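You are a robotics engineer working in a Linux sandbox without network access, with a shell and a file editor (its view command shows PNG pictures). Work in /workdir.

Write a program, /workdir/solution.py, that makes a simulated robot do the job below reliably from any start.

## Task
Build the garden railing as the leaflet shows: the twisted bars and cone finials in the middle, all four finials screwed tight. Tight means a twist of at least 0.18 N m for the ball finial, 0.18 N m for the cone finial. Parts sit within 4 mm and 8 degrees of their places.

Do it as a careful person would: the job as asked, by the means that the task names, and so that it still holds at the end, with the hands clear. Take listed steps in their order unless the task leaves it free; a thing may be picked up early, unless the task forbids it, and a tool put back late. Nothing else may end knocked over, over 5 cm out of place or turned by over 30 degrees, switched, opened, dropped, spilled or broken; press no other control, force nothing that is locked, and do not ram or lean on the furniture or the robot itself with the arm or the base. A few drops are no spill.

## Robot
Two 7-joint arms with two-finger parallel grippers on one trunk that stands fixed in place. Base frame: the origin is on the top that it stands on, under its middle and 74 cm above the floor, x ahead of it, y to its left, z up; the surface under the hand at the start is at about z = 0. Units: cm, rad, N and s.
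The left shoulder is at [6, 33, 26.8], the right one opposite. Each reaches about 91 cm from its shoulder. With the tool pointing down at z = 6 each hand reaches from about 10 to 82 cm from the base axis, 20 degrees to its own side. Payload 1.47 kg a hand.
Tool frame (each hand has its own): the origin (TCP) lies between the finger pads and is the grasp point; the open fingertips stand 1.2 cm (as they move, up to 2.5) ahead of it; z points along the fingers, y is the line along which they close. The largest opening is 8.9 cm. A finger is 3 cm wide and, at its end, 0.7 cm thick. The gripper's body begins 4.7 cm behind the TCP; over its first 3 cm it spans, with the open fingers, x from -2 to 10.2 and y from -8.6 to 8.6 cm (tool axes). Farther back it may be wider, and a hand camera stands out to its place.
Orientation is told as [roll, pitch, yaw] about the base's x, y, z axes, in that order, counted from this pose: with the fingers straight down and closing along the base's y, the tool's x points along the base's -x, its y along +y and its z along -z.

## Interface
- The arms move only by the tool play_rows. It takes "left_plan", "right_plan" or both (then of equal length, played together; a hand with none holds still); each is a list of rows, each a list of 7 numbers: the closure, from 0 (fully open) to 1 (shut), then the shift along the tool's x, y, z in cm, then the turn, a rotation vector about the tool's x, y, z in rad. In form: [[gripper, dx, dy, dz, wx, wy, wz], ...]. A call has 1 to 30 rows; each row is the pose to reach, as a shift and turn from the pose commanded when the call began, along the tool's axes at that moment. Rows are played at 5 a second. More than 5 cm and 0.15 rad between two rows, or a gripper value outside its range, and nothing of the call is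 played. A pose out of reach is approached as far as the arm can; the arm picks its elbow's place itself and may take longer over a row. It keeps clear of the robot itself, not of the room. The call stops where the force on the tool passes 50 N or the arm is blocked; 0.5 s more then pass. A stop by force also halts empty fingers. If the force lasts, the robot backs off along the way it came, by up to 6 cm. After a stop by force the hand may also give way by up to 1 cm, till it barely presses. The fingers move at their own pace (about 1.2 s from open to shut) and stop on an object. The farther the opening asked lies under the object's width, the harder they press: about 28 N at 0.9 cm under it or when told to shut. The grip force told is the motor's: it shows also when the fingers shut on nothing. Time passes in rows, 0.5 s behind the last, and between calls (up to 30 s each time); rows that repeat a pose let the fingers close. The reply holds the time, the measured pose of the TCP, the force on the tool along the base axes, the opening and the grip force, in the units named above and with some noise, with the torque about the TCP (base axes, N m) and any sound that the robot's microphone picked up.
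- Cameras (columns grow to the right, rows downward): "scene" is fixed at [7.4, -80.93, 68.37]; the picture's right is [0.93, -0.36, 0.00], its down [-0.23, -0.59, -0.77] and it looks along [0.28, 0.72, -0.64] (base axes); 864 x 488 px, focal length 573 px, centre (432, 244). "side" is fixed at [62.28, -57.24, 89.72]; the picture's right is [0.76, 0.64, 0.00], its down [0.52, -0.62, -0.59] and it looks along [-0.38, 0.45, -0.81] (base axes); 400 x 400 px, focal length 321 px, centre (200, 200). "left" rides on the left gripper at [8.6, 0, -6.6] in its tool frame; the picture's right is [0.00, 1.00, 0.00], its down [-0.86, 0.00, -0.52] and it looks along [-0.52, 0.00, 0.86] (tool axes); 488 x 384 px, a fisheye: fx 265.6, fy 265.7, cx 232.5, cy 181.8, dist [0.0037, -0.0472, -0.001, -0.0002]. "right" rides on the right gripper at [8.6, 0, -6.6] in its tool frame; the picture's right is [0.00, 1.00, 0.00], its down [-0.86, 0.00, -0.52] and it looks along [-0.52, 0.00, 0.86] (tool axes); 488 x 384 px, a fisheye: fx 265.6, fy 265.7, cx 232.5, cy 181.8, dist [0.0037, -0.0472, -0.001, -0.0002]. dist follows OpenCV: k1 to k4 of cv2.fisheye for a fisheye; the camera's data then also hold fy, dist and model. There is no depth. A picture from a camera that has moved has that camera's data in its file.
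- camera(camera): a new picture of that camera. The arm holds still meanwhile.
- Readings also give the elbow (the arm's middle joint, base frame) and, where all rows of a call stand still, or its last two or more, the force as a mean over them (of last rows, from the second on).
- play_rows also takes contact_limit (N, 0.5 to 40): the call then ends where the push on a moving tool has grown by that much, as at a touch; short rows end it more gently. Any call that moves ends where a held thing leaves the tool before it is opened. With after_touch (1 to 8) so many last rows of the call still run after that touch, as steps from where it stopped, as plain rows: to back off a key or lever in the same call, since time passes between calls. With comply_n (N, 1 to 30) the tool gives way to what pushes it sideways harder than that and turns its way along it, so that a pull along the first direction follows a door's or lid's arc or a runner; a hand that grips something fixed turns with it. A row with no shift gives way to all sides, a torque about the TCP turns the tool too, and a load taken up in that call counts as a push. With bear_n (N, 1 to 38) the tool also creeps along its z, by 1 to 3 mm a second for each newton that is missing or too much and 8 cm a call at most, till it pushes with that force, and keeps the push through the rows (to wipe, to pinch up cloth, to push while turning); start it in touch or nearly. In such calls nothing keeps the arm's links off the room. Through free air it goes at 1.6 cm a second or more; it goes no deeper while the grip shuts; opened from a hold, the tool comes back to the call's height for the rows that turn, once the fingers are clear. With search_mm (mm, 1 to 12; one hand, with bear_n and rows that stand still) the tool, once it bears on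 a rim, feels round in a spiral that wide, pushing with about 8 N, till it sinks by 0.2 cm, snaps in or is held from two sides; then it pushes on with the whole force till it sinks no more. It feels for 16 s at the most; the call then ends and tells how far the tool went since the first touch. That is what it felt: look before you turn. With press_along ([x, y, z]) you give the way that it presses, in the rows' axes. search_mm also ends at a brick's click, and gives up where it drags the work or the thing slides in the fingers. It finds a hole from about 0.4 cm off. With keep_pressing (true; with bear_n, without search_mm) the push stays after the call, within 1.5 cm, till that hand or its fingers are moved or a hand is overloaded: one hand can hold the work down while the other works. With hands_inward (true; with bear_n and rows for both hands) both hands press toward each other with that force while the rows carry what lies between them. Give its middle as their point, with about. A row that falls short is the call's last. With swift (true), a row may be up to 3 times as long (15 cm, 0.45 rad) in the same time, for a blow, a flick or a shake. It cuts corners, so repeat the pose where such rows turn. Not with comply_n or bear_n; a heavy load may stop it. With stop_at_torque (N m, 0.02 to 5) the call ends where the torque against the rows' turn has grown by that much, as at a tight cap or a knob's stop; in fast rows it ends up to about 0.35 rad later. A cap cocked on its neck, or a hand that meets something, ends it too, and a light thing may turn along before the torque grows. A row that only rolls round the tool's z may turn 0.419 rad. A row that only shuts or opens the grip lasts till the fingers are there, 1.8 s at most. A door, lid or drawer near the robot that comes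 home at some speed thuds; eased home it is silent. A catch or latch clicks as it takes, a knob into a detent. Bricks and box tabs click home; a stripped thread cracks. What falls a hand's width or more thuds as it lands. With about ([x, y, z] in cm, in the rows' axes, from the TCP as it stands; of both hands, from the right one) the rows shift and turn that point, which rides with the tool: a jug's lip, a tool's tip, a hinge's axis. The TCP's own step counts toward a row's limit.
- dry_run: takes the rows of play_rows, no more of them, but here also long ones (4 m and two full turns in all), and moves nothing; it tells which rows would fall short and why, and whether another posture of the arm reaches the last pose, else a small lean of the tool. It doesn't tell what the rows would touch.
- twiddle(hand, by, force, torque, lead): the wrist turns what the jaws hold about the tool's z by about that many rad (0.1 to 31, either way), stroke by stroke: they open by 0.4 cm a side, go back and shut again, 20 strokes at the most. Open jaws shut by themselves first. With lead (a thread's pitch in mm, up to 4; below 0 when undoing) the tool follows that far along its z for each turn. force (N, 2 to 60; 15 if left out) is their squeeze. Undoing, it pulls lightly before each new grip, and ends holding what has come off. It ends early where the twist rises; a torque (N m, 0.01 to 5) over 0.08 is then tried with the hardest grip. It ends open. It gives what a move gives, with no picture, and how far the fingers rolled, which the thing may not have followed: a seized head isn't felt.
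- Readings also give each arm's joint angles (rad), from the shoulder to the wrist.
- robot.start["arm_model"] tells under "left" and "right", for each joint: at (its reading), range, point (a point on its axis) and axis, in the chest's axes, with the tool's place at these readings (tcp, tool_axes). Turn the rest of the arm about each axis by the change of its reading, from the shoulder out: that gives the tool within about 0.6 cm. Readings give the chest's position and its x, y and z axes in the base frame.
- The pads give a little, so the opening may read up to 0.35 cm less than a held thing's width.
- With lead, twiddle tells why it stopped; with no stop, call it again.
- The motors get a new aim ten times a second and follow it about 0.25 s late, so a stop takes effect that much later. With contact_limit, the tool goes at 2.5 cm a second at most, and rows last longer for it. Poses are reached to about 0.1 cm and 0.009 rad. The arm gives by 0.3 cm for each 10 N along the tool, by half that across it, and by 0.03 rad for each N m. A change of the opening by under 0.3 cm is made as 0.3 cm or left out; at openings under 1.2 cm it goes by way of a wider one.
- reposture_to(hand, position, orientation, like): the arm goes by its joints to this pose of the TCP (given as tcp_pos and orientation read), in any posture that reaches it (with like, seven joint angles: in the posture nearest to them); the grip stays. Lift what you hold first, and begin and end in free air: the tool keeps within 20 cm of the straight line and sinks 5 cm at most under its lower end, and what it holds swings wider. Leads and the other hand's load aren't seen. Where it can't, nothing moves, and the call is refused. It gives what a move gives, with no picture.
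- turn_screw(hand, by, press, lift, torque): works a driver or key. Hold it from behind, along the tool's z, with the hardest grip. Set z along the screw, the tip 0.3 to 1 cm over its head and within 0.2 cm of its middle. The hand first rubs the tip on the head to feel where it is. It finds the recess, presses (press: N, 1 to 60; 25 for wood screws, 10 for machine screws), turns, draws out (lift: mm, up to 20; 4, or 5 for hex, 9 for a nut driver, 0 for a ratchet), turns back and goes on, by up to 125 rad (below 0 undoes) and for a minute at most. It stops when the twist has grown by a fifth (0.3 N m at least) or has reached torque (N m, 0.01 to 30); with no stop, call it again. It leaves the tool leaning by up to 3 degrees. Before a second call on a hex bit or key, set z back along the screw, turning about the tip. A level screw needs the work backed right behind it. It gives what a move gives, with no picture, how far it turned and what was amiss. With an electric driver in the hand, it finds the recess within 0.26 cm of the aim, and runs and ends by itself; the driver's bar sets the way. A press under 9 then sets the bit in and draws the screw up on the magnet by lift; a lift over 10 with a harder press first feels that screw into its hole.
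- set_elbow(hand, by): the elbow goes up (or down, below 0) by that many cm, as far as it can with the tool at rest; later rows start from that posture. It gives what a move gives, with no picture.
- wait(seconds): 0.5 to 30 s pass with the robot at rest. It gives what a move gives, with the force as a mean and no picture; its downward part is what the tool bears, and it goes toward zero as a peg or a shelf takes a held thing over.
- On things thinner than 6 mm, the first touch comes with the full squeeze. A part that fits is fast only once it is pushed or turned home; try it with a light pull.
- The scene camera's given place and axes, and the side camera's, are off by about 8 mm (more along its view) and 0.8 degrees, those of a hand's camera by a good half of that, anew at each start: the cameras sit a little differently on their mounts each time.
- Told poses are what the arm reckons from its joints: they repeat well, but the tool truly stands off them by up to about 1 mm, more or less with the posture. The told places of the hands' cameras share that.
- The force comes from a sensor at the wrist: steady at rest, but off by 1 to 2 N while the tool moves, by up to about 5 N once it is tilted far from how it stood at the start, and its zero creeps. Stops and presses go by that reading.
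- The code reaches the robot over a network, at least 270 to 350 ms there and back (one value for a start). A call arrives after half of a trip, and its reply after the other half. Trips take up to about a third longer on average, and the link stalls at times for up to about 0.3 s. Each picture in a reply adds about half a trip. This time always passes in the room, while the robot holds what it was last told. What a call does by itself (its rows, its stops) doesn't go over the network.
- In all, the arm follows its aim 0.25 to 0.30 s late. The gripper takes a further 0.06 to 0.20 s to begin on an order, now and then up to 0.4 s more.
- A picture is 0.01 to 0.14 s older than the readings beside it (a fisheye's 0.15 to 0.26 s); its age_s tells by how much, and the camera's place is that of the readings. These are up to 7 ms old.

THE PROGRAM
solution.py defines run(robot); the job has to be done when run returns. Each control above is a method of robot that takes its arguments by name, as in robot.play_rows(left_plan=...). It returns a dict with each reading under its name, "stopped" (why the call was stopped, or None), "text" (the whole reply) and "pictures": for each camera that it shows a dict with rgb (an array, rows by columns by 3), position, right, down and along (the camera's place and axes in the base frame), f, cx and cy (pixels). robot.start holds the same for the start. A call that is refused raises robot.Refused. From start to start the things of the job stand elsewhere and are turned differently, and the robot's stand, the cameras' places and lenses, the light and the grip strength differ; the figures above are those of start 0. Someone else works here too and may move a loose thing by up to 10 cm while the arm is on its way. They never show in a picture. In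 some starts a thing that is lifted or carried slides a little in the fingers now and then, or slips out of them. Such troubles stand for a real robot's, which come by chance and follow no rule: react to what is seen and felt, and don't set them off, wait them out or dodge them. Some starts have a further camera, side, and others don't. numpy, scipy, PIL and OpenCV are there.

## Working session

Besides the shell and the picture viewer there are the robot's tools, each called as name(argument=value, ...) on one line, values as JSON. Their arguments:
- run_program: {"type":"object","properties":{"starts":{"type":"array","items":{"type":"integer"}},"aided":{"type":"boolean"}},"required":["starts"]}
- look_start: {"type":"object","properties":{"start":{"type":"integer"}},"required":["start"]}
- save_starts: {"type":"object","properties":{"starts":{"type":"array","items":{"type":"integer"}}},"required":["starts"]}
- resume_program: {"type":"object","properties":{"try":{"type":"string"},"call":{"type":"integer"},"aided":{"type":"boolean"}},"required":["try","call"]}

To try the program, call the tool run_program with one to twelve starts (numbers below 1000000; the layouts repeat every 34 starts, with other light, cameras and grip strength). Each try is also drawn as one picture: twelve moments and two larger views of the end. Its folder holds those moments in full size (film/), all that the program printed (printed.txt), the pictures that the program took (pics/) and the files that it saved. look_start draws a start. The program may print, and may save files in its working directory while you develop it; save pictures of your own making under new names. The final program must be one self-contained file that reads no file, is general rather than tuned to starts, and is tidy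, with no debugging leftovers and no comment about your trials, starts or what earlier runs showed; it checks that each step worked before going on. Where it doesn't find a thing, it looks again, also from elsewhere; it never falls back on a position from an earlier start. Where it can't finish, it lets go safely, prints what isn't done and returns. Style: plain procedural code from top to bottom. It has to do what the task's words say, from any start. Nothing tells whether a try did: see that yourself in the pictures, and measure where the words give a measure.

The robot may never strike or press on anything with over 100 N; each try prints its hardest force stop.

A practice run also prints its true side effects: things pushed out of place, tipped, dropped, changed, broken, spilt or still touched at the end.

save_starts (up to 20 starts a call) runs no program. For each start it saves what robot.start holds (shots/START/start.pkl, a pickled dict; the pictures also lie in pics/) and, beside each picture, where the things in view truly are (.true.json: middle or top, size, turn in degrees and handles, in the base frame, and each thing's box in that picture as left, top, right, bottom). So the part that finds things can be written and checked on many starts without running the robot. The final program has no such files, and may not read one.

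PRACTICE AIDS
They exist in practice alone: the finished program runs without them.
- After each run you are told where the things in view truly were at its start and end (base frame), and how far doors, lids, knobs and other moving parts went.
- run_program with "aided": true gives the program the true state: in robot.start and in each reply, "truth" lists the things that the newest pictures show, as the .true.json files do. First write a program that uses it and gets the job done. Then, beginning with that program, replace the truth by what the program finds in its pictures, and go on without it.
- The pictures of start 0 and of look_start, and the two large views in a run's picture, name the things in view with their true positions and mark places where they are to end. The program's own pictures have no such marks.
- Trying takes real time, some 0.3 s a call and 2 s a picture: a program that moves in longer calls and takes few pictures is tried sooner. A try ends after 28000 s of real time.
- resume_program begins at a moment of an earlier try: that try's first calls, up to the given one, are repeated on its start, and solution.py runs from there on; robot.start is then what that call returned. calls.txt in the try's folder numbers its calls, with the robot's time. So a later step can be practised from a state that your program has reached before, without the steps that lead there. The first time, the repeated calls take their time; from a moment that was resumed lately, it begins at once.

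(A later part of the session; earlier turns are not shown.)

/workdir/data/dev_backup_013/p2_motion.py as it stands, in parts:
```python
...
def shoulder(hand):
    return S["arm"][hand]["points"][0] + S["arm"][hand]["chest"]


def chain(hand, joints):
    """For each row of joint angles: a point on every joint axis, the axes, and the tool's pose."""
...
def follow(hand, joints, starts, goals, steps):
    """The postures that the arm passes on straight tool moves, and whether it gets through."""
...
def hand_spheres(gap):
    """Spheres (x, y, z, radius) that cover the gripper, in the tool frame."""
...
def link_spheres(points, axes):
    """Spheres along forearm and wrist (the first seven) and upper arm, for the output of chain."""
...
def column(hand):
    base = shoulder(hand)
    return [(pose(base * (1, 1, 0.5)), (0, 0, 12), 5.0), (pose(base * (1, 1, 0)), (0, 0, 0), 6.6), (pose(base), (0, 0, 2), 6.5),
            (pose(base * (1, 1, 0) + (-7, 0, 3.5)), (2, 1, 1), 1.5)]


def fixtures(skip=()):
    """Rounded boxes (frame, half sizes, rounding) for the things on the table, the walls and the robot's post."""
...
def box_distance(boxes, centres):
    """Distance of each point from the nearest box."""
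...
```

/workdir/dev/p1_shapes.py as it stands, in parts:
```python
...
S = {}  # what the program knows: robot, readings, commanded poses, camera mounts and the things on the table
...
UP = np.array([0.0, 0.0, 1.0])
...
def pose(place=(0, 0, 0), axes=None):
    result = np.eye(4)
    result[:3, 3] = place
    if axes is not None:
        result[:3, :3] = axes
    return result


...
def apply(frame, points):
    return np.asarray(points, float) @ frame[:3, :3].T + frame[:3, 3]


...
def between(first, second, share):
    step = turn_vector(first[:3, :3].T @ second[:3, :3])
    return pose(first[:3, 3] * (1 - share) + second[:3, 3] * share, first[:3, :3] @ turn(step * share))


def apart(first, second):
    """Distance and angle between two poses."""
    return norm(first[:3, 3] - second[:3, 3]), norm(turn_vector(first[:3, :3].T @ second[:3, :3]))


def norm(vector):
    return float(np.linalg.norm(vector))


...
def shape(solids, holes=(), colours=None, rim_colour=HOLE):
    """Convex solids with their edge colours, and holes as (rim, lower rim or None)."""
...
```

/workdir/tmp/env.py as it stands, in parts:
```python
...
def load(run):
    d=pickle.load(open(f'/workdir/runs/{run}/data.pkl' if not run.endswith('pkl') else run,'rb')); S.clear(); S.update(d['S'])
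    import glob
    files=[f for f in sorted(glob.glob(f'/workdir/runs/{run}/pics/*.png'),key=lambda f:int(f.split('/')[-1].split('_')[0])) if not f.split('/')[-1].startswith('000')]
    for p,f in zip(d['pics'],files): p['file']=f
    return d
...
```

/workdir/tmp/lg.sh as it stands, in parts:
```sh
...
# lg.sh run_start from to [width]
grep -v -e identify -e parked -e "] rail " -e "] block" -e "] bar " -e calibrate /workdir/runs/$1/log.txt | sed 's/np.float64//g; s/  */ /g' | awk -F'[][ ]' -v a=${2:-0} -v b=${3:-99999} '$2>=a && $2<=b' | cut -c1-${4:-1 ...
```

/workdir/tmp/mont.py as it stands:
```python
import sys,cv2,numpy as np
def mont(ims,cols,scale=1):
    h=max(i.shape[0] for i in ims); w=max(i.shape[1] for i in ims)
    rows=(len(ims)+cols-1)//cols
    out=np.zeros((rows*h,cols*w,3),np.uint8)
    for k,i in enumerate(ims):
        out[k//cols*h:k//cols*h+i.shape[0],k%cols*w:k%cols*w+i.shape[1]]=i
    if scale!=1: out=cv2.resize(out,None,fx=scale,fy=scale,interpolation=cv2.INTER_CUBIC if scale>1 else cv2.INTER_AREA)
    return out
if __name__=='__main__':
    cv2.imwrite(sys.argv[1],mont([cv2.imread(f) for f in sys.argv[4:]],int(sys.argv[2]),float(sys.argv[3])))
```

```bash
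cd /workdir; cat > tmp/t9.py <<'E'
exec(open('/workdir/tmp/env.py').read())
import re,collections
d=load('015_start0'); P=pickle.load(open('runs/015_start0/probe.pkl','rb'))
C=collections.Counter(); data=[]
for mode,j,jl,aim,poses,t in P:
    m=re.search(r'row (\d+): ([^;]*); short by ([\d.]+) cm and ([\d.]+)',t)
    if not m: C[mode,t[:40]]+=1; continue
    k=int(m.group(1))-1; C[mode,m.group(2),k>=9]+=1
    if k<9: continue
    q=j[None]; prev=aim; ok=True
    for p in poses[:k]:
        r,g=follow('right',q,prev[None],p[None],6); q=r[:,-1]; prev=p
    step=apart(poses[k-1],poses[k])[0]; share=max(1-float(m.group(3))/step,-.5)
    r,g=follow('right',q,prev[None],between(poses[k-1],poses[k],share)[None],2)
    data.append((mode,m.group(2),r[0,-1],jl,float(m.group(3)),bool(g[0])))
for k,v in sorted(C.items(),key=str): print(k,v)
print(P[0][-1]); pickle.dump(data,open('data/probe.pkl','wb'))
E
python3 tmp/t9.py
```

```text
(0, "the arm would meet the robot's body", False) 17
(0, "the arm would meet the robot's body", True) 150
(0, 'joint 2, 4 at its end (1 is at the shoulder)', True) 7
(0, 'joint 4 at its end (1 is at the shoulder)', True) 17
(0, 'joint 4, 7 at its end (1 is at the shoulder)', True) 4
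(1, "the arm would meet the robot's body", False) 10
(1, "the arm would meet the robot's body", True) 164
(1, 'joint 2, 4 at its end (1 is at the shoulder)', True) 8
(1, 'joint 4 at its end (1 is at the shoulder)', True) 11
(1, 'joint 4, 7 at its end (1 is at the shoulder)', True) 2
(2, "the arm would meet the robot's body", False) 3
(2, "the arm would meet the robot's body", True) 42
(2, 'the arm is stretched', False) 2
(2, 'the arm is stretched', True) 6
(2, 'the arm would meet the other arm', False) 32
(2, 'the arm would meet the other arm', True) 110
(3, "the arm would meet the robot's body", False) 30
(3, "the arm would meet the robot's body", True) 49
(3, 'every row is in reach') 40
(3, 'joint 1 at its end (1 is at the shoulder)', False) 1
(3, 'joint 2, 4 at its end (1 is at the shoulder)', False) 5
(3, 'joint 2, 4 at its end (1 is at the shoulder)', True) 1
(3, 'the arm is stretched', False) 8
(3, 'the arm is stretched', True) 4
(3, 'the arm would meet the other arm', False) 16
(3, 'the arm would meet the other arm', True) 41
right hand would fall short: row 24, 25, 26, 27, 28, 29, 30 (row 24: the arm would meet the robot's body; short by 0.4 cm and 0.0 rad; no clear posture reaches the last pose from here)
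```

```bash
cd /workdir; cat > tmp/t10.py <<'E'
exec(open('/workdir/tmp/env.py').read())
d=load('015_start0'); D=pickle.load(open('data/probe.pkl','rb')); S['things']=[]; S['room']=[]
sp=hand_spheres(5.3)
def parts(j,jl):
    points,axes,tools=chain('right',j[None]); links,lr=link_spheres(points,axes)
    C=np.concatenate([apply(tools[0],sp[:,:3]),links[0]]); R=np.r_[sp[:,3],lr]
    own=(box_distance(column('right'),C[:-6])-R[:-6]); post=box_distance(fixtures(),C)-R
    up=np.linalg.norm(C[:len(sp)+3,None]-links[0][None,-4:],axis=2).min(1)-R[:len(sp)+3]-5
    p2,a2,t2=chain('left',jl[None]); c2,r2=link_spheres(p2,a2)
    arm=box_distance([(pose(c),(0,0,0),r) for c,r in zip(c2[0],r2)]+column('left'),C)-R
    nm=lambda k: str(sp[k,:3].round(0)) if k<len(sp) else f'link{k-len(sp)}'
    return [(round(float(x.min()),1),nm(x.argmin())) for x in (own,up,post,arm)],tools[0][:3,3].round()
for sel,name in (((0,1),'body'),((2,3),'body'),((2,3),'other')):
    rows=[(parts(j,jl),j) for m,why,j,jl,sh,g in D if m in sel and name in why and g and sh<1.4]
    print(sel,name,len(rows))
    if name=='body':
        m=np.array([min(r[0][0][k][0] for k in range(3)) for r in rows])
    else: m=np.array([r[0][0][3][0] for r in rows])
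    print(np.percentile(m,[0,5,25,50,75,90,95,100]))
    for i in list(np.argsort(-m)[:14])+list(np.argsort(m)[:4]): print('  ',rows[i][0],rows[i][1].round(1))
E
python3 tmp/t10.py | cut -c1-220
```

```text
(0, 1) body 223
[-7.6 -1.3 -0.1  0.6  1.9  2.6  2.8  3.7]
   ([(3.7, '[-1.  3.  2.]'), (15.0, 'link0'), (20.0, 'link7'), (34.9, 'link1')], array([ 18., -30.,   8.])) [ 0.3 -0.2 -0.   2.8 -0.   1.3  0.9]
   ([(3.7, '[1. 3. 2.]'), (13.9, 'link0'), (20.5, 'link7'), (43.1, 'link7')], array([ 18., -37.,   8.])) [-0.1 -0.3 -0.2  2.8 -0.1  1.3  2.4]
   ([(3.7, '[1. 3. 2.]'), (13.3, 'link0'), (20.0, 'link7'), (44.2, 'link7')], array([ 18., -37.,   8.])) [-0.1 -0.4 -0.2  2.9 -0.1  1.2  2.2]
   ([(3.6, '[-1. -3.  2.]'), (14.1, 'link0'), (21.1, 'link7'), (41.7, 'link1')], array([ 17., -32.,   8.])) [ 0.1 -0.2 -0.2  2.8  0.   1.3 -0.4]
   ([(3.3, '[-1. -3.  2.]'), (14.8, 'link0'), (18.1, 'link1'), (30.9, 'link1')], array([ 17., -28.,   8.])) [ 0.5 -0.1  0.2  2.8 -0.1  1.3 -0.2]
   ([(3.3, '[-1. -3.  2.]'), (14.8, 'link0'), (22.7, 'link7'), (42.4, 'link7')], array([ 15., -41.,   8.])) [-0.2 -0.2 -0.3  2.8 -0.2  1.3 -0.5]
   ([(3.2, 'link4'), (12.8, 'link0'), (20.0, 'link7'), (35.0, 'link1')], array([ 19., -31.,   8.])) [ 0.2 -0.4  0.1  2.9 -0.1  1.2  2.2]
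   ([(3.0, '[-1.  3.  2.]'), (13.8, 'link0'), (21.4, 'link7'), (43.0, 'link7')], array([ 15., -38.,   8.])) [-0.1 -0.2 -0.3  2.8 -0.1  1.3  0.6]
   ([(3.0, '[-1. -3.  2.]'), (13.0, 'link0'), (20.2, 'link7'), (44.7, 'link7')], array([ 14., -42.,   8.])) [-0.3 -0.4 -0.4  2.9 -0.2  1.3 -0.6]
   ([(3.0, 'link4'), (12.6, 'link0'), (19.7, 'link7'), (40.0, 'link1')], array([ 17., -36.,   8.])) [ 0.1 -0.4 -0.   2.9 -0.2  1.3  0.9]
   ([(2.8, '[-1.  3.  2.]'), (14.2, 'link0'), (21.1, 'link7'), (38.7, 'link7')], array([ 18., -31.,   3.])) [ 0.2 -0.  -0.1  2.8  0.   1.1  0.8]
   ([(2.8, 'link4'), (12.4, 'link0'), (20.7, 'link7'), (34.3, 'link1')], array([ 16., -31.,   8.])) [ 0.3 -0.4  0.2  2.9 -0.1  1.3  0.5]
   ([(2.8, '[1. 3. 2.]'), (14.9, 'link0'), (24.6, 'link7'), (39.6, 'link7')], array([ 17., -38.,   3.])) [-0.1  0.  -0.2  2.8 -0.1  1.1  2.4]
   ([(2.8, '[1. 3. 2.]'), (15.2, 'link0'), (20.0, 'link7'), (35.6, 'link5')], array([ 18., -31.,   3.])) [ 0.2  0.1  0.2  2.8 -0.2  1.1  2.6]
   ([(18.5, '[-1. -3.  2.]'), (19.8, '[-1. -3.  2.]'), (-7.6, 'link3'), (11.1, '[  0.   0. -26.]')], array([ 3., -4., 30.])) [ 0.6 -0.1  1.1  1.9 -0.1  2.  -0.9]
   ([(16.9, '[-1. -3.  2.]'), (23.4, 'link0'), (-3.1, '[ 9.  0. -7.]'), (13.7, '[  0.   0. -26.]')], array([ 8., -6.,  3.])) [ 0.8  0.5  0.5  2.2 -0.   1.3 -1.1]
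   ([(-2.3, '[ 0. -5. -4.]'), (9.7, '[ 0. -5. -4.]'), (14.3, '[ 0.  5. -4.]'), (42.7, '[ 0.  5. -4.]')], array([  6., -23.,  30.])) [ 1.3 -1.7  0.3  2.7  0.1  1.8 -1.9]
   ([(-2.0, 'link3'), (10.0, 'link0'), (14.8, 'link1'), (33.7, '[  0.   0. -26.]')], array([ 15., -28.,  14.])) [ 0.7 -1.3  0.3  3.1  0.   1.6  0.2]
(2, 3) body 82
[-7.4   -5.845 -2.4    0.7    5.975  7.59   8.2    9.6  ]
   ([(25.1, 'link4'), (24.5, 'link1'), (9.6, 'link7'), (2.6, '[ 9.  0. -7.]')], array([24., 24.,  3.])) [ 1.   0.6  0.4  1.9 -0.8  0.6 -0.7]
   ([(25.2, 'link4'), (24.8, 'link0'), (9.1, 'link7'), (2.7, '[ 0. -5. -4.]')], array([16., 25.,  3.])) [1.  0.6 0.4 1.8 0.1 0.6 0.6]
   ([(24.1, 'link4'), (24.5, 'link1'), (9.1, 'link1'), (1.9, '[ 9.  0. -7.]')], array([17., 25.,  3.])) [ 0.7  0.8  0.9  1.9 -1.4  0.8  0.9]
   ([(22.8, 'link4'), (24.8, 'link0'), (9.0, 'link5'), (0.9, '[ 9.  0. -7.]')], array([14., 20.,  3.])) [ 1.   0.5  0.4  2.   0.2  0.6 -1.1]
   ([(22.5, 'link4'), (24.7, 'link1'), (8.2, 'link4'), (1.4, '[ 9.  0. -7.]')], array([17., 19.,  3.])) [ 0.9  0.5  0.5  2.  -0.5  0.7 -0.5]
   ([(29.0, 'link4'), (24.6, 'link1'), (8.2, 'link7'), (2.0, '[  0.   0. -26.]')], array([23., 23.,  3.])) [ 1.   0.8  0.4  1.6 -0.6  1.  -0.4]
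   ([(27.0, 'link4'), (24.8, 'link0'), (8.1, 'link7'), (3.0, '[ 0.  5. -4.]')], array([14., 22.,  3.])) [ 1.1  0.7  0.3  1.7  0.1  0.9 -2.1]
   ([(26.3, 'link4'), (24.8, 'link1'), (8.0, 'link5'), (1.9, '[ 9.  0. -7.]')], array([16., 16., 10.])) [ 0.9  0.5  0.6  1.8 -0.4  1.2 -0.3]
   ([(28.4, 'link4'), (24.8, 'link1'), (7.6, 'link7'), (1.1, '[  0.   0. -26.]')], array([15., 22.,  3.])) [ 1.1  0.7  0.4  1.6 -0.3  1.1  0. ]
   ([(23.1, 'link4'), (24.7, 'link2'), (7.5, 'link5'), (1.6, '[ 9.  0. -7.]')], array([16., 26.,  3.])) [ 1.1  0.6  0.3  2.   0.4  0.3 -1. ]
   ([(26.6, 'link4'), (24.8, 'link0'), (7.5, 'link5'), (0.2, '[  0.  -5. -15.]')], array([12., 20., 10.])) [ 1.   0.6  0.5  1.7 -0.2  1.1  0.8]
   ([(25.6, 'link4'), (24.8, 'link1'), (6.8, 'link5'), (1.1, '[  0.   0. -22.]')], array([11., 22.,  3.])) [ 1.   0.7  0.5  1.8 -0.3  0.8  2.8]
   ([(22.0, 'link4'), (24.7, 'link1'), (6.6, 'link5'), (3.0, '[ 0. -5. -4.]')], array([18., 24.,  3.])) [ 1.2  0.5  0.2  2.  -0.5  0.4  0.9]
   ([(21.9, 'link4'), (24.8, 'link0'), (6.6, 'link4'), (1.3, '[ 0. -5. -4.]')], array([12., 22., 10.])) [1.  0.4 0.4 2.  0.1 0.6 0.7]
   ([(19.4, 'link4'), (24.1, 'link0'), (-7.4, 'link3'), (0.9, '[ 9.  0. -7.]')], array([ 7., 21., 10.])) [-0.5 -0.6  2.1  2.2  0.2  0.5  0.7]
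   ([(18.5, 'link4'), (24.1, 'link0'), (-6.9, '[  0.   0. -26.]'), (17.2, '[ 9.  0. -7.]')], array([ 3., -1., 35.])) [ 0.8 -0.7  0.7  2.2  0.2  1.5 -0. ]
   ([(12.7, '[ 9.  0. -7.]'), (18.5, '[ 9.  0. -7.]'), (-6.8, '[  0.   0. -26.]'), (22.5, '[  0.   0. -26.]')], array([ 3., -5., 20.])) [ 0.6 -0.9  1.   2.5  0.5  1.4  2.5]
   ([(13.0, 'link4'), (20.6, 'link0'), (-6.1, '[  0.   0. -22.]'), (21.0, '[  0.  -5. -15.]')], array([ 7., -4., 20.])) [ 0.6 -0.8  1.1  2.5  0.2  1.4  1.3]
(2, 3) other 138
[-4.5   -3.93  -2.6    0.15   1.775  5.02  16.015 17.5  ]
   ([(34.8, 'link4'), (24.8, 'link1'), (18.7, 'link7'), (17.5, 'link4')], array([58., 15.,  3.])) [ 0.7  1.   0.2  1.1 -0.4  1.   2.4]
   ([(27.2, 'link4'), (24.8, 'link0'), (18.0, 'link7'), (17.5, 'link3')], array([47.,  8.,  3.])) [ 0.6  0.7  0.2  1.7 -0.2  0.8 -1.4]
   ([(34.8, 'link4'), (24.6, 'link1'), (17.4, 'link7'), (17.4, 'link4')], array([60., 17.,  3.])) [ 0.7  1.   0.1  1.1 -0.6  0.9  0.9]
   ([(31.7, 'link4'), (24.8, 'link0'), (18.5, 'link7'), (16.8, 'link4')], array([42., 20.,  3.])) [ 0.6  0.9  0.3  1.4  0.3  0.9 -0.1]
   ([(30.3, 'link4'), (24.7, 'link2'), (17.6, 'link7'), (16.7, 'link4')], array([41., 21.,  3.])) [0.7 0.8 0.3 1.5 0.4 0.8 1.5]
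   ([(37.7, 'link4'), (24.8, 'link1'), (15.5, 'link7'), (16.2, 'link3')], array([52., 17.,  3.])) [ 0.8  1.3  0.2  0.5 -0.3  1.5  2.1]
   ([(34.4, 'link4'), (24.8, 'link0'), (18.6, 'link7'), (16.1, 'link4')], array([48., 13.,  3.])) [ 0.7  1.   0.2  1.1 -0.1  1.3  0.9]
   ([(32.5, 'link4'), (24.8, 'link0'), (18.2, 'link7'), (16.0, 'link4')], array([46., 14.,  3.])) [ 0.7  0.9  0.2  1.3  0.   1.1 -1.8]
   ([(35.9, 'link4'), (24.8, 'link0'), (17.8, 'link7'), (15.9, 'link4')], array([49., 14.,  3.])) [ 0.7  1.1  0.2  0.9 -0.1  1.4 -1.4]
   ([(24.7, 'link4'), (24.8, 'link0'), (17.7, 'link7'), (12.8, 'link1')], array([43., 12., 10.])) [0.6 0.5 0.3 1.9 0.2 0.7 1.5]
   ([(31.4, 'link4'), (24.8, 'link0'), (18.9, 'link7'), (11.1, 'link1')], array([42., 11., 10.])) [0.6 0.7 0.3 1.4 0.  1.3 2.1]
   ([(23.1, 'link4'), (24.8, 'link2'), (10.7, 'link7'), (10.7, '[  0.   0. -26.]')], array([29., 23., 10.])) [ 1.   0.4  0.1  2.   0.3  0.4 -1.4]
   ([(23.1, 'link4'), (24.8, 'link0'), (14.8, 'link7'), (10.6, '[  0.   0. -26.]')], array([24., 10., 10.])) [ 0.7  0.4  0.4  1.9  0.1  1.1 -1.2]
   ([(22.0, 'link4'), (24.2, 'link1'), (1.3, 'link1'), (5.3, '[  0.  -5. -15.]')], array([ 8., 15.,  3.])) [ 0.8  0.7  0.9  2.  -1.   1.1  2.8]
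   ([(31.6, 'link4'), (24.8, 'link0'), (3.2, 'link4'), (-4.5, '[  0.  -3. -10.]')], array([ 8., 28., 45.])) [1.  0.2 0.5 1.3 0.1 1.3 1.4]
   ([(29.0, 'link4'), (24.8, 'link0'), (5.0, 'link4'), (-4.4, '[ 0. -5. -4.]')], array([12., 29., 35.])) [1.  0.3 0.5 1.5 0.  1.  0.7]
   ([(34.8, 'link4'), (24.8, 'link0'), (5.0, 'link5'), (-4.4, '[ 9.  0. -7.]')], array([ 9., 22., 45.])) [ 1.1  0.4  0.5  0.9  0.   1.8 -0.4]
   ([(32.0, 'link4'), (24.8, 'link0'), (3.6, 'link4'), (-4.4, '[  0.  -3. -10.]')], array([ 7., 27., 45.])) [0.9 0.3 0.7 1.3 0.  1.3 1.9]
```

```bash
cd /workdir; cat > tmp/t10.py <<'E'
exec(open('/workdir/tmp/env.py').read())
from scipy.optimize import least_squares
d=load('015_start0'); D=pickle.load(open('data/probe.pkl','rb')); S['things']=[]; S['room']=[]
print(D[0][3])
J=np.array([j for m,why,j,jl,sh,g in D if m<2 and 'body' in why and g and sh<1.4])
points,axes,tools=chain('right',J); base=shoulder('right')*(1,1,0)
sp=hand_spheres(5.3); C=sp[:,:3]@tools[:,:3,:3].transpose(0,2,1)+tools[:,None,:3,3]
def dcol(P,top=26.8):
    z=np.clip(P[...,2],0,top); return np.linalg.norm(P-base-z[...,None]*UP,axis=-1)
D0=dcol(C)-sp[:,3]
groups={'tips':sp[:,2]>-2.5,'palm':(sp[:,2]<=-2.5)&(sp[:,2]>-12)&(sp[:,0]<4),'cam':sp[:,0]>4,'flange':(sp[:,2]<=-12)&(sp[:,2]>-20),'l6':sp[:,2]<=-20}
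F={k:D0[:,m].min(1) for k,m in groups.items()}
el,wr=points[:,3],points[:,5]; F['wrist']=dcol(wr); F['j5axis']=np.min([dcol(wr-axes[:,4]*s*np.sign(((wr-el)*axes[:,4]).sum(1))[:,None]) for s in (5,10,15,20,25)],0)
F['j4']=-J[:,3]*10
for k,v in F.items(): print(k,np.percentile(v,[0,2,10,25,50,90]).round(1))
M=np.stack(list(F.values()),1)
best=None
for t in range(30):
    m0=np.percentile(M,np.random.uniform(1,25),axis=0)+np.random.randn(M.shape[1])*.5
    r=least_squares(lambda m:(M-m).min(1),m0,loss='soft_l1',f_scale=.3)
    if best is None or r.cost<best.cost: best=r
print(dict(zip(F,best.x.round(1))),np.bincount((M-best.x).argmin(1)),np.percentile(best.fun,[0,5,25,50,75,95,100]).round(1))
print(points[0]-base, axes[0].round(2))
E
python3 tmp/t10.py | sed 's/np.float64//g' | cut -c1-220
```

```text
[ 0.686 -0.279 -0.255  2.129 -0.072  1.283 -2.681]
tips [6.  6.4 6.7 7.1 7.7 9. ]
palm [ 5.8  6.3  6.8  7.3  8.5 10.4]
cam [ 6.6  8.1 11.3 13.8 16.1 19.1]
flange [ 8.5  9.1 10.6 12.3 14.  17.6]
l6 [12.6 13.5 16.1 17.4 20.1 25.8]
wrist [15.2 15.5 16.7 19.7 22.8 32.3]
j5axis [14.3 14.6 15.8 18.6 21.5 29.3]
j4 [-31.  -30.9 -30.5 -29.5 -28.4 -25.1]
{'tips': (7.3), 'palm': (6.9), 'cam': (7.3), 'flange': (9.4), 'l6': (13.2), 'wrist': (15.8), 'j5axis': (14.4), 'j4': (-30.0)} [121  39   1   1   0   0   0  61] [-1.3 -0.9 -0.5  0.   0.4  1.3 10.9]
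[[  0.      0.     26.79 ]
 [  0.      0.     26.79 ]
 [-29.001   0.157  30.966]
 [-28.287  -1.196  35.993]
 [  5.287  -5.15   45.491]
 [  5.287  -5.15   45.491]
 [ 12.423  -1.847  36.004]] [[ 0.    0.    1.  ]
 [ 0.01  1.    0.  ]
 [-0.99  0.01  0.14]
 [ 0.04  0.97  0.25]
 [ 1.   -0.06  0.06]
 [ 0.03  0.94  0.35]
 [-0.05  0.35 -0.93]]
```

```bash
cd /workdir; grep parked runs/015_start0/log.txt; cat >> tmp/t10.py <<'E'
print('----')
res=M-best.x; act=res.argmin(1)
for z in (3,8,14,22,30):
    m=(abs(tools[:,2,3]-z)<1)&(act<3)
    dd=D0[m].min(1); k=D0[m].argmin(1); 
    if m.any(): print(z,m.sum(),np.percentile(dd,[0,25,50,75,100]).round(1),'heights',np.percentile(C[m][np.arange(m.sum()),k,2],[0,50,100]).round())
m=(act==7)
print(np.c_[J[m][:14].round(2),F['j5axis'][m][:14],D0[m].min(1)[:14]].round(2))
m=(act<3)&(D0.min(1)>8)
print(np.c_[J[m].round(2),F['j5axis'][m],D0[m].min(1),tools[m][:,2,3]].round(1)[:14])
E
python3 tmp/t10.py | sed -n '/----/,$p' | cut -c1-220
```

```text
[0 p0] parked right False
[0 p0] parked left False
[0 p0] parked right False
----
3 17 [6.5 7.3 8.  8.5 8.7] heights [ 2.  4. 10.]
8 14 [6.3 7.2 7.8 8.3 8.7] heights [ 7.  8. 13.]
14 23 [6.4 6.9 7.4 7.6 7.7] heights [13. 14. 24.]
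22 59 [6.  6.5 6.9 7.2 7.9] heights [20. 25. 31.]
30 49 [5.8 6.9 7.3 7.6 9. ] heights [28. 29. 34.]
[[ 1.04 -0.74  0.48  3.07  0.18  1.26 -0.41 15.2   6.83]
 [-0.01 -0.37 -0.25  3.08 -0.04  0.96  0.02 14.85  7.48]
 [-0.2  -1.15  0.02  3.07 -0.21  1.59  1.25 15.13  6.27]
 [-0.12 -0.2  -0.81  2.93  0.02  1.   -0.89 19.01  8.49]
 [ 1.09 -0.44  0.66  2.87  0.09  0.75 -0.37 20.84 21.22]
 [ 0.08 -1.49  0.26  2.97 -0.15  1.65  1.1  17.92  7.54]
 [ 0.1  -1.49  0.13  2.97 -0.22  1.66  0.43 18.05  7.44]
 [-0.1  -0.25 -0.67  2.97 -0.02  0.97 -0.8  18.    8.69]
 [ 0.08 -0.37 -0.03  2.92 -0.17  1.27  0.85 19.42  8.32]
 [-0.11 -0.69 -0.47  3.03 -0.22  1.2  -0.69 16.32  8.7 ]
 [-0.52 -1.33 -0.31  3.08 -0.24  1.58  0.45 14.77  6.95]
 [ 0.35 -0.38  0.18  2.93 -0.1   1.26  0.54 19.12  8.61]
 [-0.12 -0.23 -0.22  2.98 -0.2   0.98  1.01 17.63  8.  ]
 [ 0.56 -0.36  0.22  3.09  0.27  1.01 -0.54 14.61  6.64]]
[[ 0.1 -0.  -0.4  2.8  0.1  1.1 -1.  21.7  8.6  3. ]
 [ 0.7 -0.7  0.4  2.4  0.   2.1  0.2 30.6  8.2 30. ]
 [-0.1 -0.2 -0.3  2.8 -0.1  1.3  0.6 21.5  8.   8. ]
 [ 0.5 -0.2  0.2  2.8 -0.1  1.3 -0.2 22.9  8.3  8. ]
 [ 0.1 -0.2 -0.2  2.8  0.   1.3 -0.4 21.9  8.6  8. ]
 [ 0.8 -1.1  0.   2.6  0.2  2.  -0.6 27.8  9.  30. ]
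 [ 0.8 -1.6  0.   2.7  0.1  1.9 -0.4 24.7  8.3 30. ]
 [ 0.4 -0.  -0.1  2.9  0.2  1.1 -1.2 21.1  8.1  3. ]
 [-0.1  0.  -0.2  2.8 -0.1  1.1  2.4 23.   8.6  3. ]
 [ 0.3 -0.2 -0.   2.8 -0.   1.3  0.9 23.2  8.7  8. ]
 [ 0.2  0.1  0.2  2.8 -0.2  1.1  2.6 23.5  8.7  3. ]
 [ 0.2 -0.  -0.1  2.8  0.   1.1  0.8 22.1  8.7  3. ]
 [ 0.2  0.  -0.1  2.8  0.1  1.1  0.9 22.6  8.5  3. ]
 [-0.1 -0.3 -0.2  2.8 -0.1  1.3  2.4 21.7  8.7  8. ]]
```

```bash
cd /workdir; cat > tmp/mk_truth.py <<'E'
import json,glob,pickle,numpy as np,re
T={}
for s in range(34):
    out=[]
    src=[]
    for f in glob.glob(f'shots/{s}/pics/*.true.json'):
        j=json.load(open(f)); src+= j if isinstance(j,list) else j.get('things',[])
    for f in glob.glob('runs/*/data.pkl'):
        m=re.search(r'start(\d+)',f)
        if int(m.group(1))%34==s and f[5:8] in('012',):
            d=pickle.load(open(f,'rb')); src+=[t for p in d['pics'][:8] for t in p['truth'] or []]
    for t in src:
        if not any(u['name']==t['name'] and np.linalg.norm(np.array(u['centre'])-t['centre'])<1 for u in out): out.append(t)
    T[s]=out
pickle.dump(T,open('data/truth2.pkl','wb'))
import collections
for s,v in T.items():
    c=collections.Counter(t['name'] for t in v)
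    r=[t for t in v if t['name'] in('rail rest',)]; st=[t for t in v if t['name']=='straight rail'][0];sc=[t for t in v if t['name']=='scrolled rail'][0]
    print(s,len(v),c['bar block'],c['railing leaflet'],[(t['centre'],t['size'],t['yaw']) for t in r][:3],st['centre'],st['yaw'],st['tilt'],sc['centre'][2],sc['tilt'])
E
python3 tmp/mk_truth.py | cut -c1-230
```

```text
0 18 1 1 [([41.6, -28.5, 0.6], [17.2, 10.0, 1.2], -91.0)] [38.4, -28.4, 1.6] -91.0 0 1.6 0
1 18 1 1 [([42.3, -35.4, 0.6], [17.2, 10.0, 1.2], -97.0)] [39.1, -35.0, 1.6] -97.0 0 1.6 0
2 17 1 1 [] [42.9, -37.2, 1.6] -71.0 0 1.6 0
3 17 1 1 [] [38.5, -41.8, 1.6] -91.0 0 2.8 0
4 18 1 1 [([39.9, -36.0, 0.6], [17.2, 10.0, 1.2], -80.0)] [36.8, -36.5, 1.6] -80.0 0 2.8 0
5 18 1 1 [([46.9, -27.0, 0.6], [17.2, 10.0, 1.2], -79.0)] [43.7, -27.6, 1.6] -79.0 0 1.6 0
6 17 1 1 [] [39.5, -42.1, 1.6] -86.0 0 2.0 40
7 16 1 0 [] [40.1, -47.8, 1.6] -92.0 0 2.8 0
8 18 1 1 [([34.9, -38.5, 0.6], [17.2, 10.0, 1.2], -108.0)] [31.9, -37.5, 1.6] -108.0 0 2.5 4
9 17 1 1 [] [38.3, -39.9, 1.6] -74.0 0 2.7 5
10 16 1 0 [] [36.0, -25.8, 1.6] -80.0 0 1.6 0
11 16 1 0 [] [38.6, -42.3, 1.6] -91.0 0 1.6 0
12 16 0 0 [([49.4, -26.1, 0.6], [17.2, 10.0, 1.2], -92.0)] [46.2, -25.9, 1.6] -92.0 0 2.8 0
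13 16 1 0 [] [35.5, -36.9, 1.6] -113.0 0 2.8 0
14 16 1 0 [] [29.9, -40.9, 1.6] -81.0 0 2.8 0
15 16 0 0 [([40.8, -37.1, 0.6], [17.2, 10.0, 1.2], -85.0)] [37.6, -37.4, 1.6] -85.0 0 2.8 0
16 16 0 0 [([46.8, -39.6, 0.6], [17.2, 10.0, 1.2], -94.0)] [43.6, -39.4, 1.6] -94.0 0 1.6 0
17 17 0 1 [([23.5, -11.4, 0.6], [17.2, 10.0, 1.2], 171.0)] [24.0, -8.2, 1.6] 171.0 0 1.6 0
18 16 1 0 [] [39.2, -34.9, 1.6] -87.0 0 2.8 0
19 16 1 0 [] [42.4, -36.0, 1.6] -80.0 0 2.8 1
20 16 0 0 [([42.4, -28.8, 0.6], [17.2, 10.0, 1.2], -86.0)] [39.2, -28.6, 1.6] -84.0 0 1.6 0
21 17 1 1 [] [33.5, -44.0, 1.6] -89.0 0 2.8 0
22 17 1 1 [] [38.9, -42.1, 1.6] -92.0 0 1.6 0
23 16 0 0 [([42.2, -43.2, 0.6], [17.2, 10.0, 1.2], -97.0)] [39.0, -42.8, 1.6] -97.0 0 2.8 0
24 16 1 0 [] [36.9, -46.6, 1.6] -95.0 0 2.8 0
25 16 0 0 [([43.0, 5.6, 0.6], [17.2, 10.0, 1.2], -90.0)] [39.8, 5.6, 1.6] -90.0 0 2.0 32
26 16 0 1 [] [42.1, -38.6, 1.6] -78.0 0 2.8 0
27 16 1 0 [] [37.1, -23.7, 1.6] -108.0 0 2.4 4
28 16 1 0 [] [36.1, -27.9, 1.6] -92.0 0 2.4 3
29 16 1 0 [] [42.1, -39.5, 1.6] -95.0 0 2.8 0
30 16 1 0 [] [39.6, -34.3, 1.6] -86.0 0 2.8 0
31 16 0 1 [] [26.8, -17.9, 1.6] -112.0 0 2.8 0
32 16 0 1 [] [41.7, -26.2, 1.6] -85.0 0 1.6 0
33 16 1 0 [] [33.1, -36.6, 1.6] -70.0 0 2.8 0
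```

```bash
cd /workdir; cat > tmp/t11.py <<'E'
exec(open('/workdir/tmp/env.py').read())
for run in ('014_start136','014_start137'):
  d=load(run); seen=set()
  for e in d['log']:
    t=e.get('text','')
    if e['call']=='play_rows' and 'meet the other arm' in t:
        j=np.array(e['left_joint angles']); jr=np.array(e['right_joint angles'])
        sp=hand_spheres(e['left_finger_gap'])
        points,axes,tools=chain('left',j[None]); links,lr=link_spheres(points,axes)
        C=np.concatenate([apply(tools[0],sp[:,:3]),links[0]]); R=np.r_[sp[:,3],lr]
        p2,a2,t2=chain('right',jr[None]); c2,r2=link_spheres(p2,a2)
        B=[(pose(c),(0,0,0),r) for c,r in zip(c2[0],r2)]+column('right')+[(t2[0] @ pose((2.5, 0, -12)), (5, 5, 12), 0)]
        M=np.array([box_distance([b],C)-R for b in B]); a,b=np.unravel_index(M.argmin(),M.shape)
        print(e['left_tcp_pos'],jr.round(1),e['right_tcp_pos'],'box',a,'sphere',sp[b,:3] if b<len(sp) else b-len(sp),M.min().round(1))
E
python3 tmp/t11.py
```

```text
[11.47, -16.25, 23.5] [-0.  -0.6  0.   1.6  0.   1.2  2.6] [42.86, -32.9, 70.58] box 13 sphere [ 0.     5.44  -4.389] 6.1
[8.9, -17.14, 13.15] [-0.  -0.6  0.   1.6  0.   1.2  0.5] [42.91, -32.99, 70.61] box 13 sphere [  0.    3.2 -10. ] 6.6
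[8.88, -17.14, 13.14] [-0.  -0.6  0.   1.6  0.   1.2  0.5] [42.91, -32.99, 70.61] box 13 sphere [  0.    3.2 -10. ] 6.6
[8.88, -17.15, 13.14] [-0.  -0.6  0.   1.6  0.   1.2  0.5] [42.91, -32.99, 70.61] box 13 sphere [  0.    3.2 -10. ] 6.6
[8.88, -17.15, 13.14] [-0.  -0.6  0.   1.6  0.   1.2  0.5] [42.91, -32.99, 70.61] box 13 sphere [  0.    3.2 -10. ] 6.6
[8.88, -17.15, 13.14] [-0.  -0.6  0.   1.6  0.   1.2  0.5] [42.91, -32.99, 70.61] box 13 sphere [  0.    3.2 -10. ] 6.6
[8.88, -17.15, 13.14] [-0.  -0.6  0.   1.6  0.   1.2  0.5] [42.91, -32.99, 70.61] box 13 sphere [  0.    3.2 -10. ] 6.6
[8.88, -17.15, 13.14] [-0.  -0.6  0.   1.6  0.   1.2  0.5] [42.91, -32.99, 70.61] box 13 sphere [  0.    3.2 -10. ] 6.6
[9.66, -16.68, 16.04] [-0.  -0.6  0.   1.6  0.   1.2  0.5] [42.91, -32.99, 70.61] box 13 sphere [ 0.     5.46  -4.396] 6.7
[9.68, -16.7, 16.2] [-0.  -0.6  0.   1.6  0.   1.2  0.5] [42.91, -33.0, 70.61] box 13 sphere [ 0.     5.46  -4.396] 6.6
[9.67, -16.69, 16.19] [-0.  -0.6  0.   1.6  0.   1.2  0.5] [42.91, -33.0, 70.61] box 13 sphere [ 0.     5.46  -4.396] 6.6
[9.67, -16.69, 16.19] [-0.  -0.6  0.   1.6  0.   1.2  0.5] [42.91, -32.99, 70.61] box 13 sphere [ 0.     5.46  -4.396] 6.6
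[9.67, -16.69, 16.19] [-0.  -0.6  0.   1.6  0.   1.2  0.5] [42.91, -33.0, 70.61] box 13 sphere [ 0.     5.46  -4.396] 6.6
[9.67, -16.69, 16.19] [-0.  -0.6  0.   1.6  0.   1.2  0.5] [42.91, -32.99, 70.61] box 13 sphere [ 0.     5.46  -4.396] 6.6
[9.67, -16.69, 16.19] [-0.  -0.6  0.   1.6  0.   1.2  0.5] [42.91, -32.99, 70.61] box 13 sphere [ 0.     5.46  -4.396] 6.6
[9.67, -16.69, 16.19] [-0.  -0.6  0.   1.6  0.   1.2  0.5] [42.91, -33.0, 70.61] box 13 sphere [ 0.     5.46  -4.396] 6.6
[9.67, -16.69, 16.19] [-0.  -0.6  0.   1.6  0.   1.2  0.5] [42.91, -32.99, 70.61] box 13 sphere [ 0.     5.46  -4.396] 6.6
[9.67, -16.69, 16.19] [-0.  -0.6  0.   1.6  0.   1.2  0.5] [42.91, -33.0, 70.61] box 13 sphere [ 0.     5.46  -4.396] 6.6
[9.67, -16.69, 16.19] [-0.  -0.6  0.   1.6  0.   1.2  0.5] [42.91, -32.99, 70.61] box 13 sphere [ 0.     5.46  -4.396] 6.6
[9.67, -16.69, 16.19] [-0.  -0.6  0.   1.6  0.   1.2  0.5] [42.91, -32.99, 70.61] box 13 sphere [ 0.     5.46  -4.396] 6.6
[9.67, -16.69, 16.19] [-0.  -0.6  0.   1.6  0.   1.2  0.5] [42.91, -33.0, 70.62] box 13 sphere [ 0.     5.46  -4.396] 6.6
[9.67, -16.69, 16.19] [-0.  -0.6  0.   1.6  0.   1.2  0.5] [42.91, -32.99, 70.61] box 13 sphere [ 0.     5.46  -4.396] 6.6
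[10.2, -14.59, 23.98] [-0.  -0.6  0.   1.6  0.   1.2  0.5] [42.89, -32.99, 70.64] box 10 sphere [ 8.8  0.  -7.1] 6.4
```

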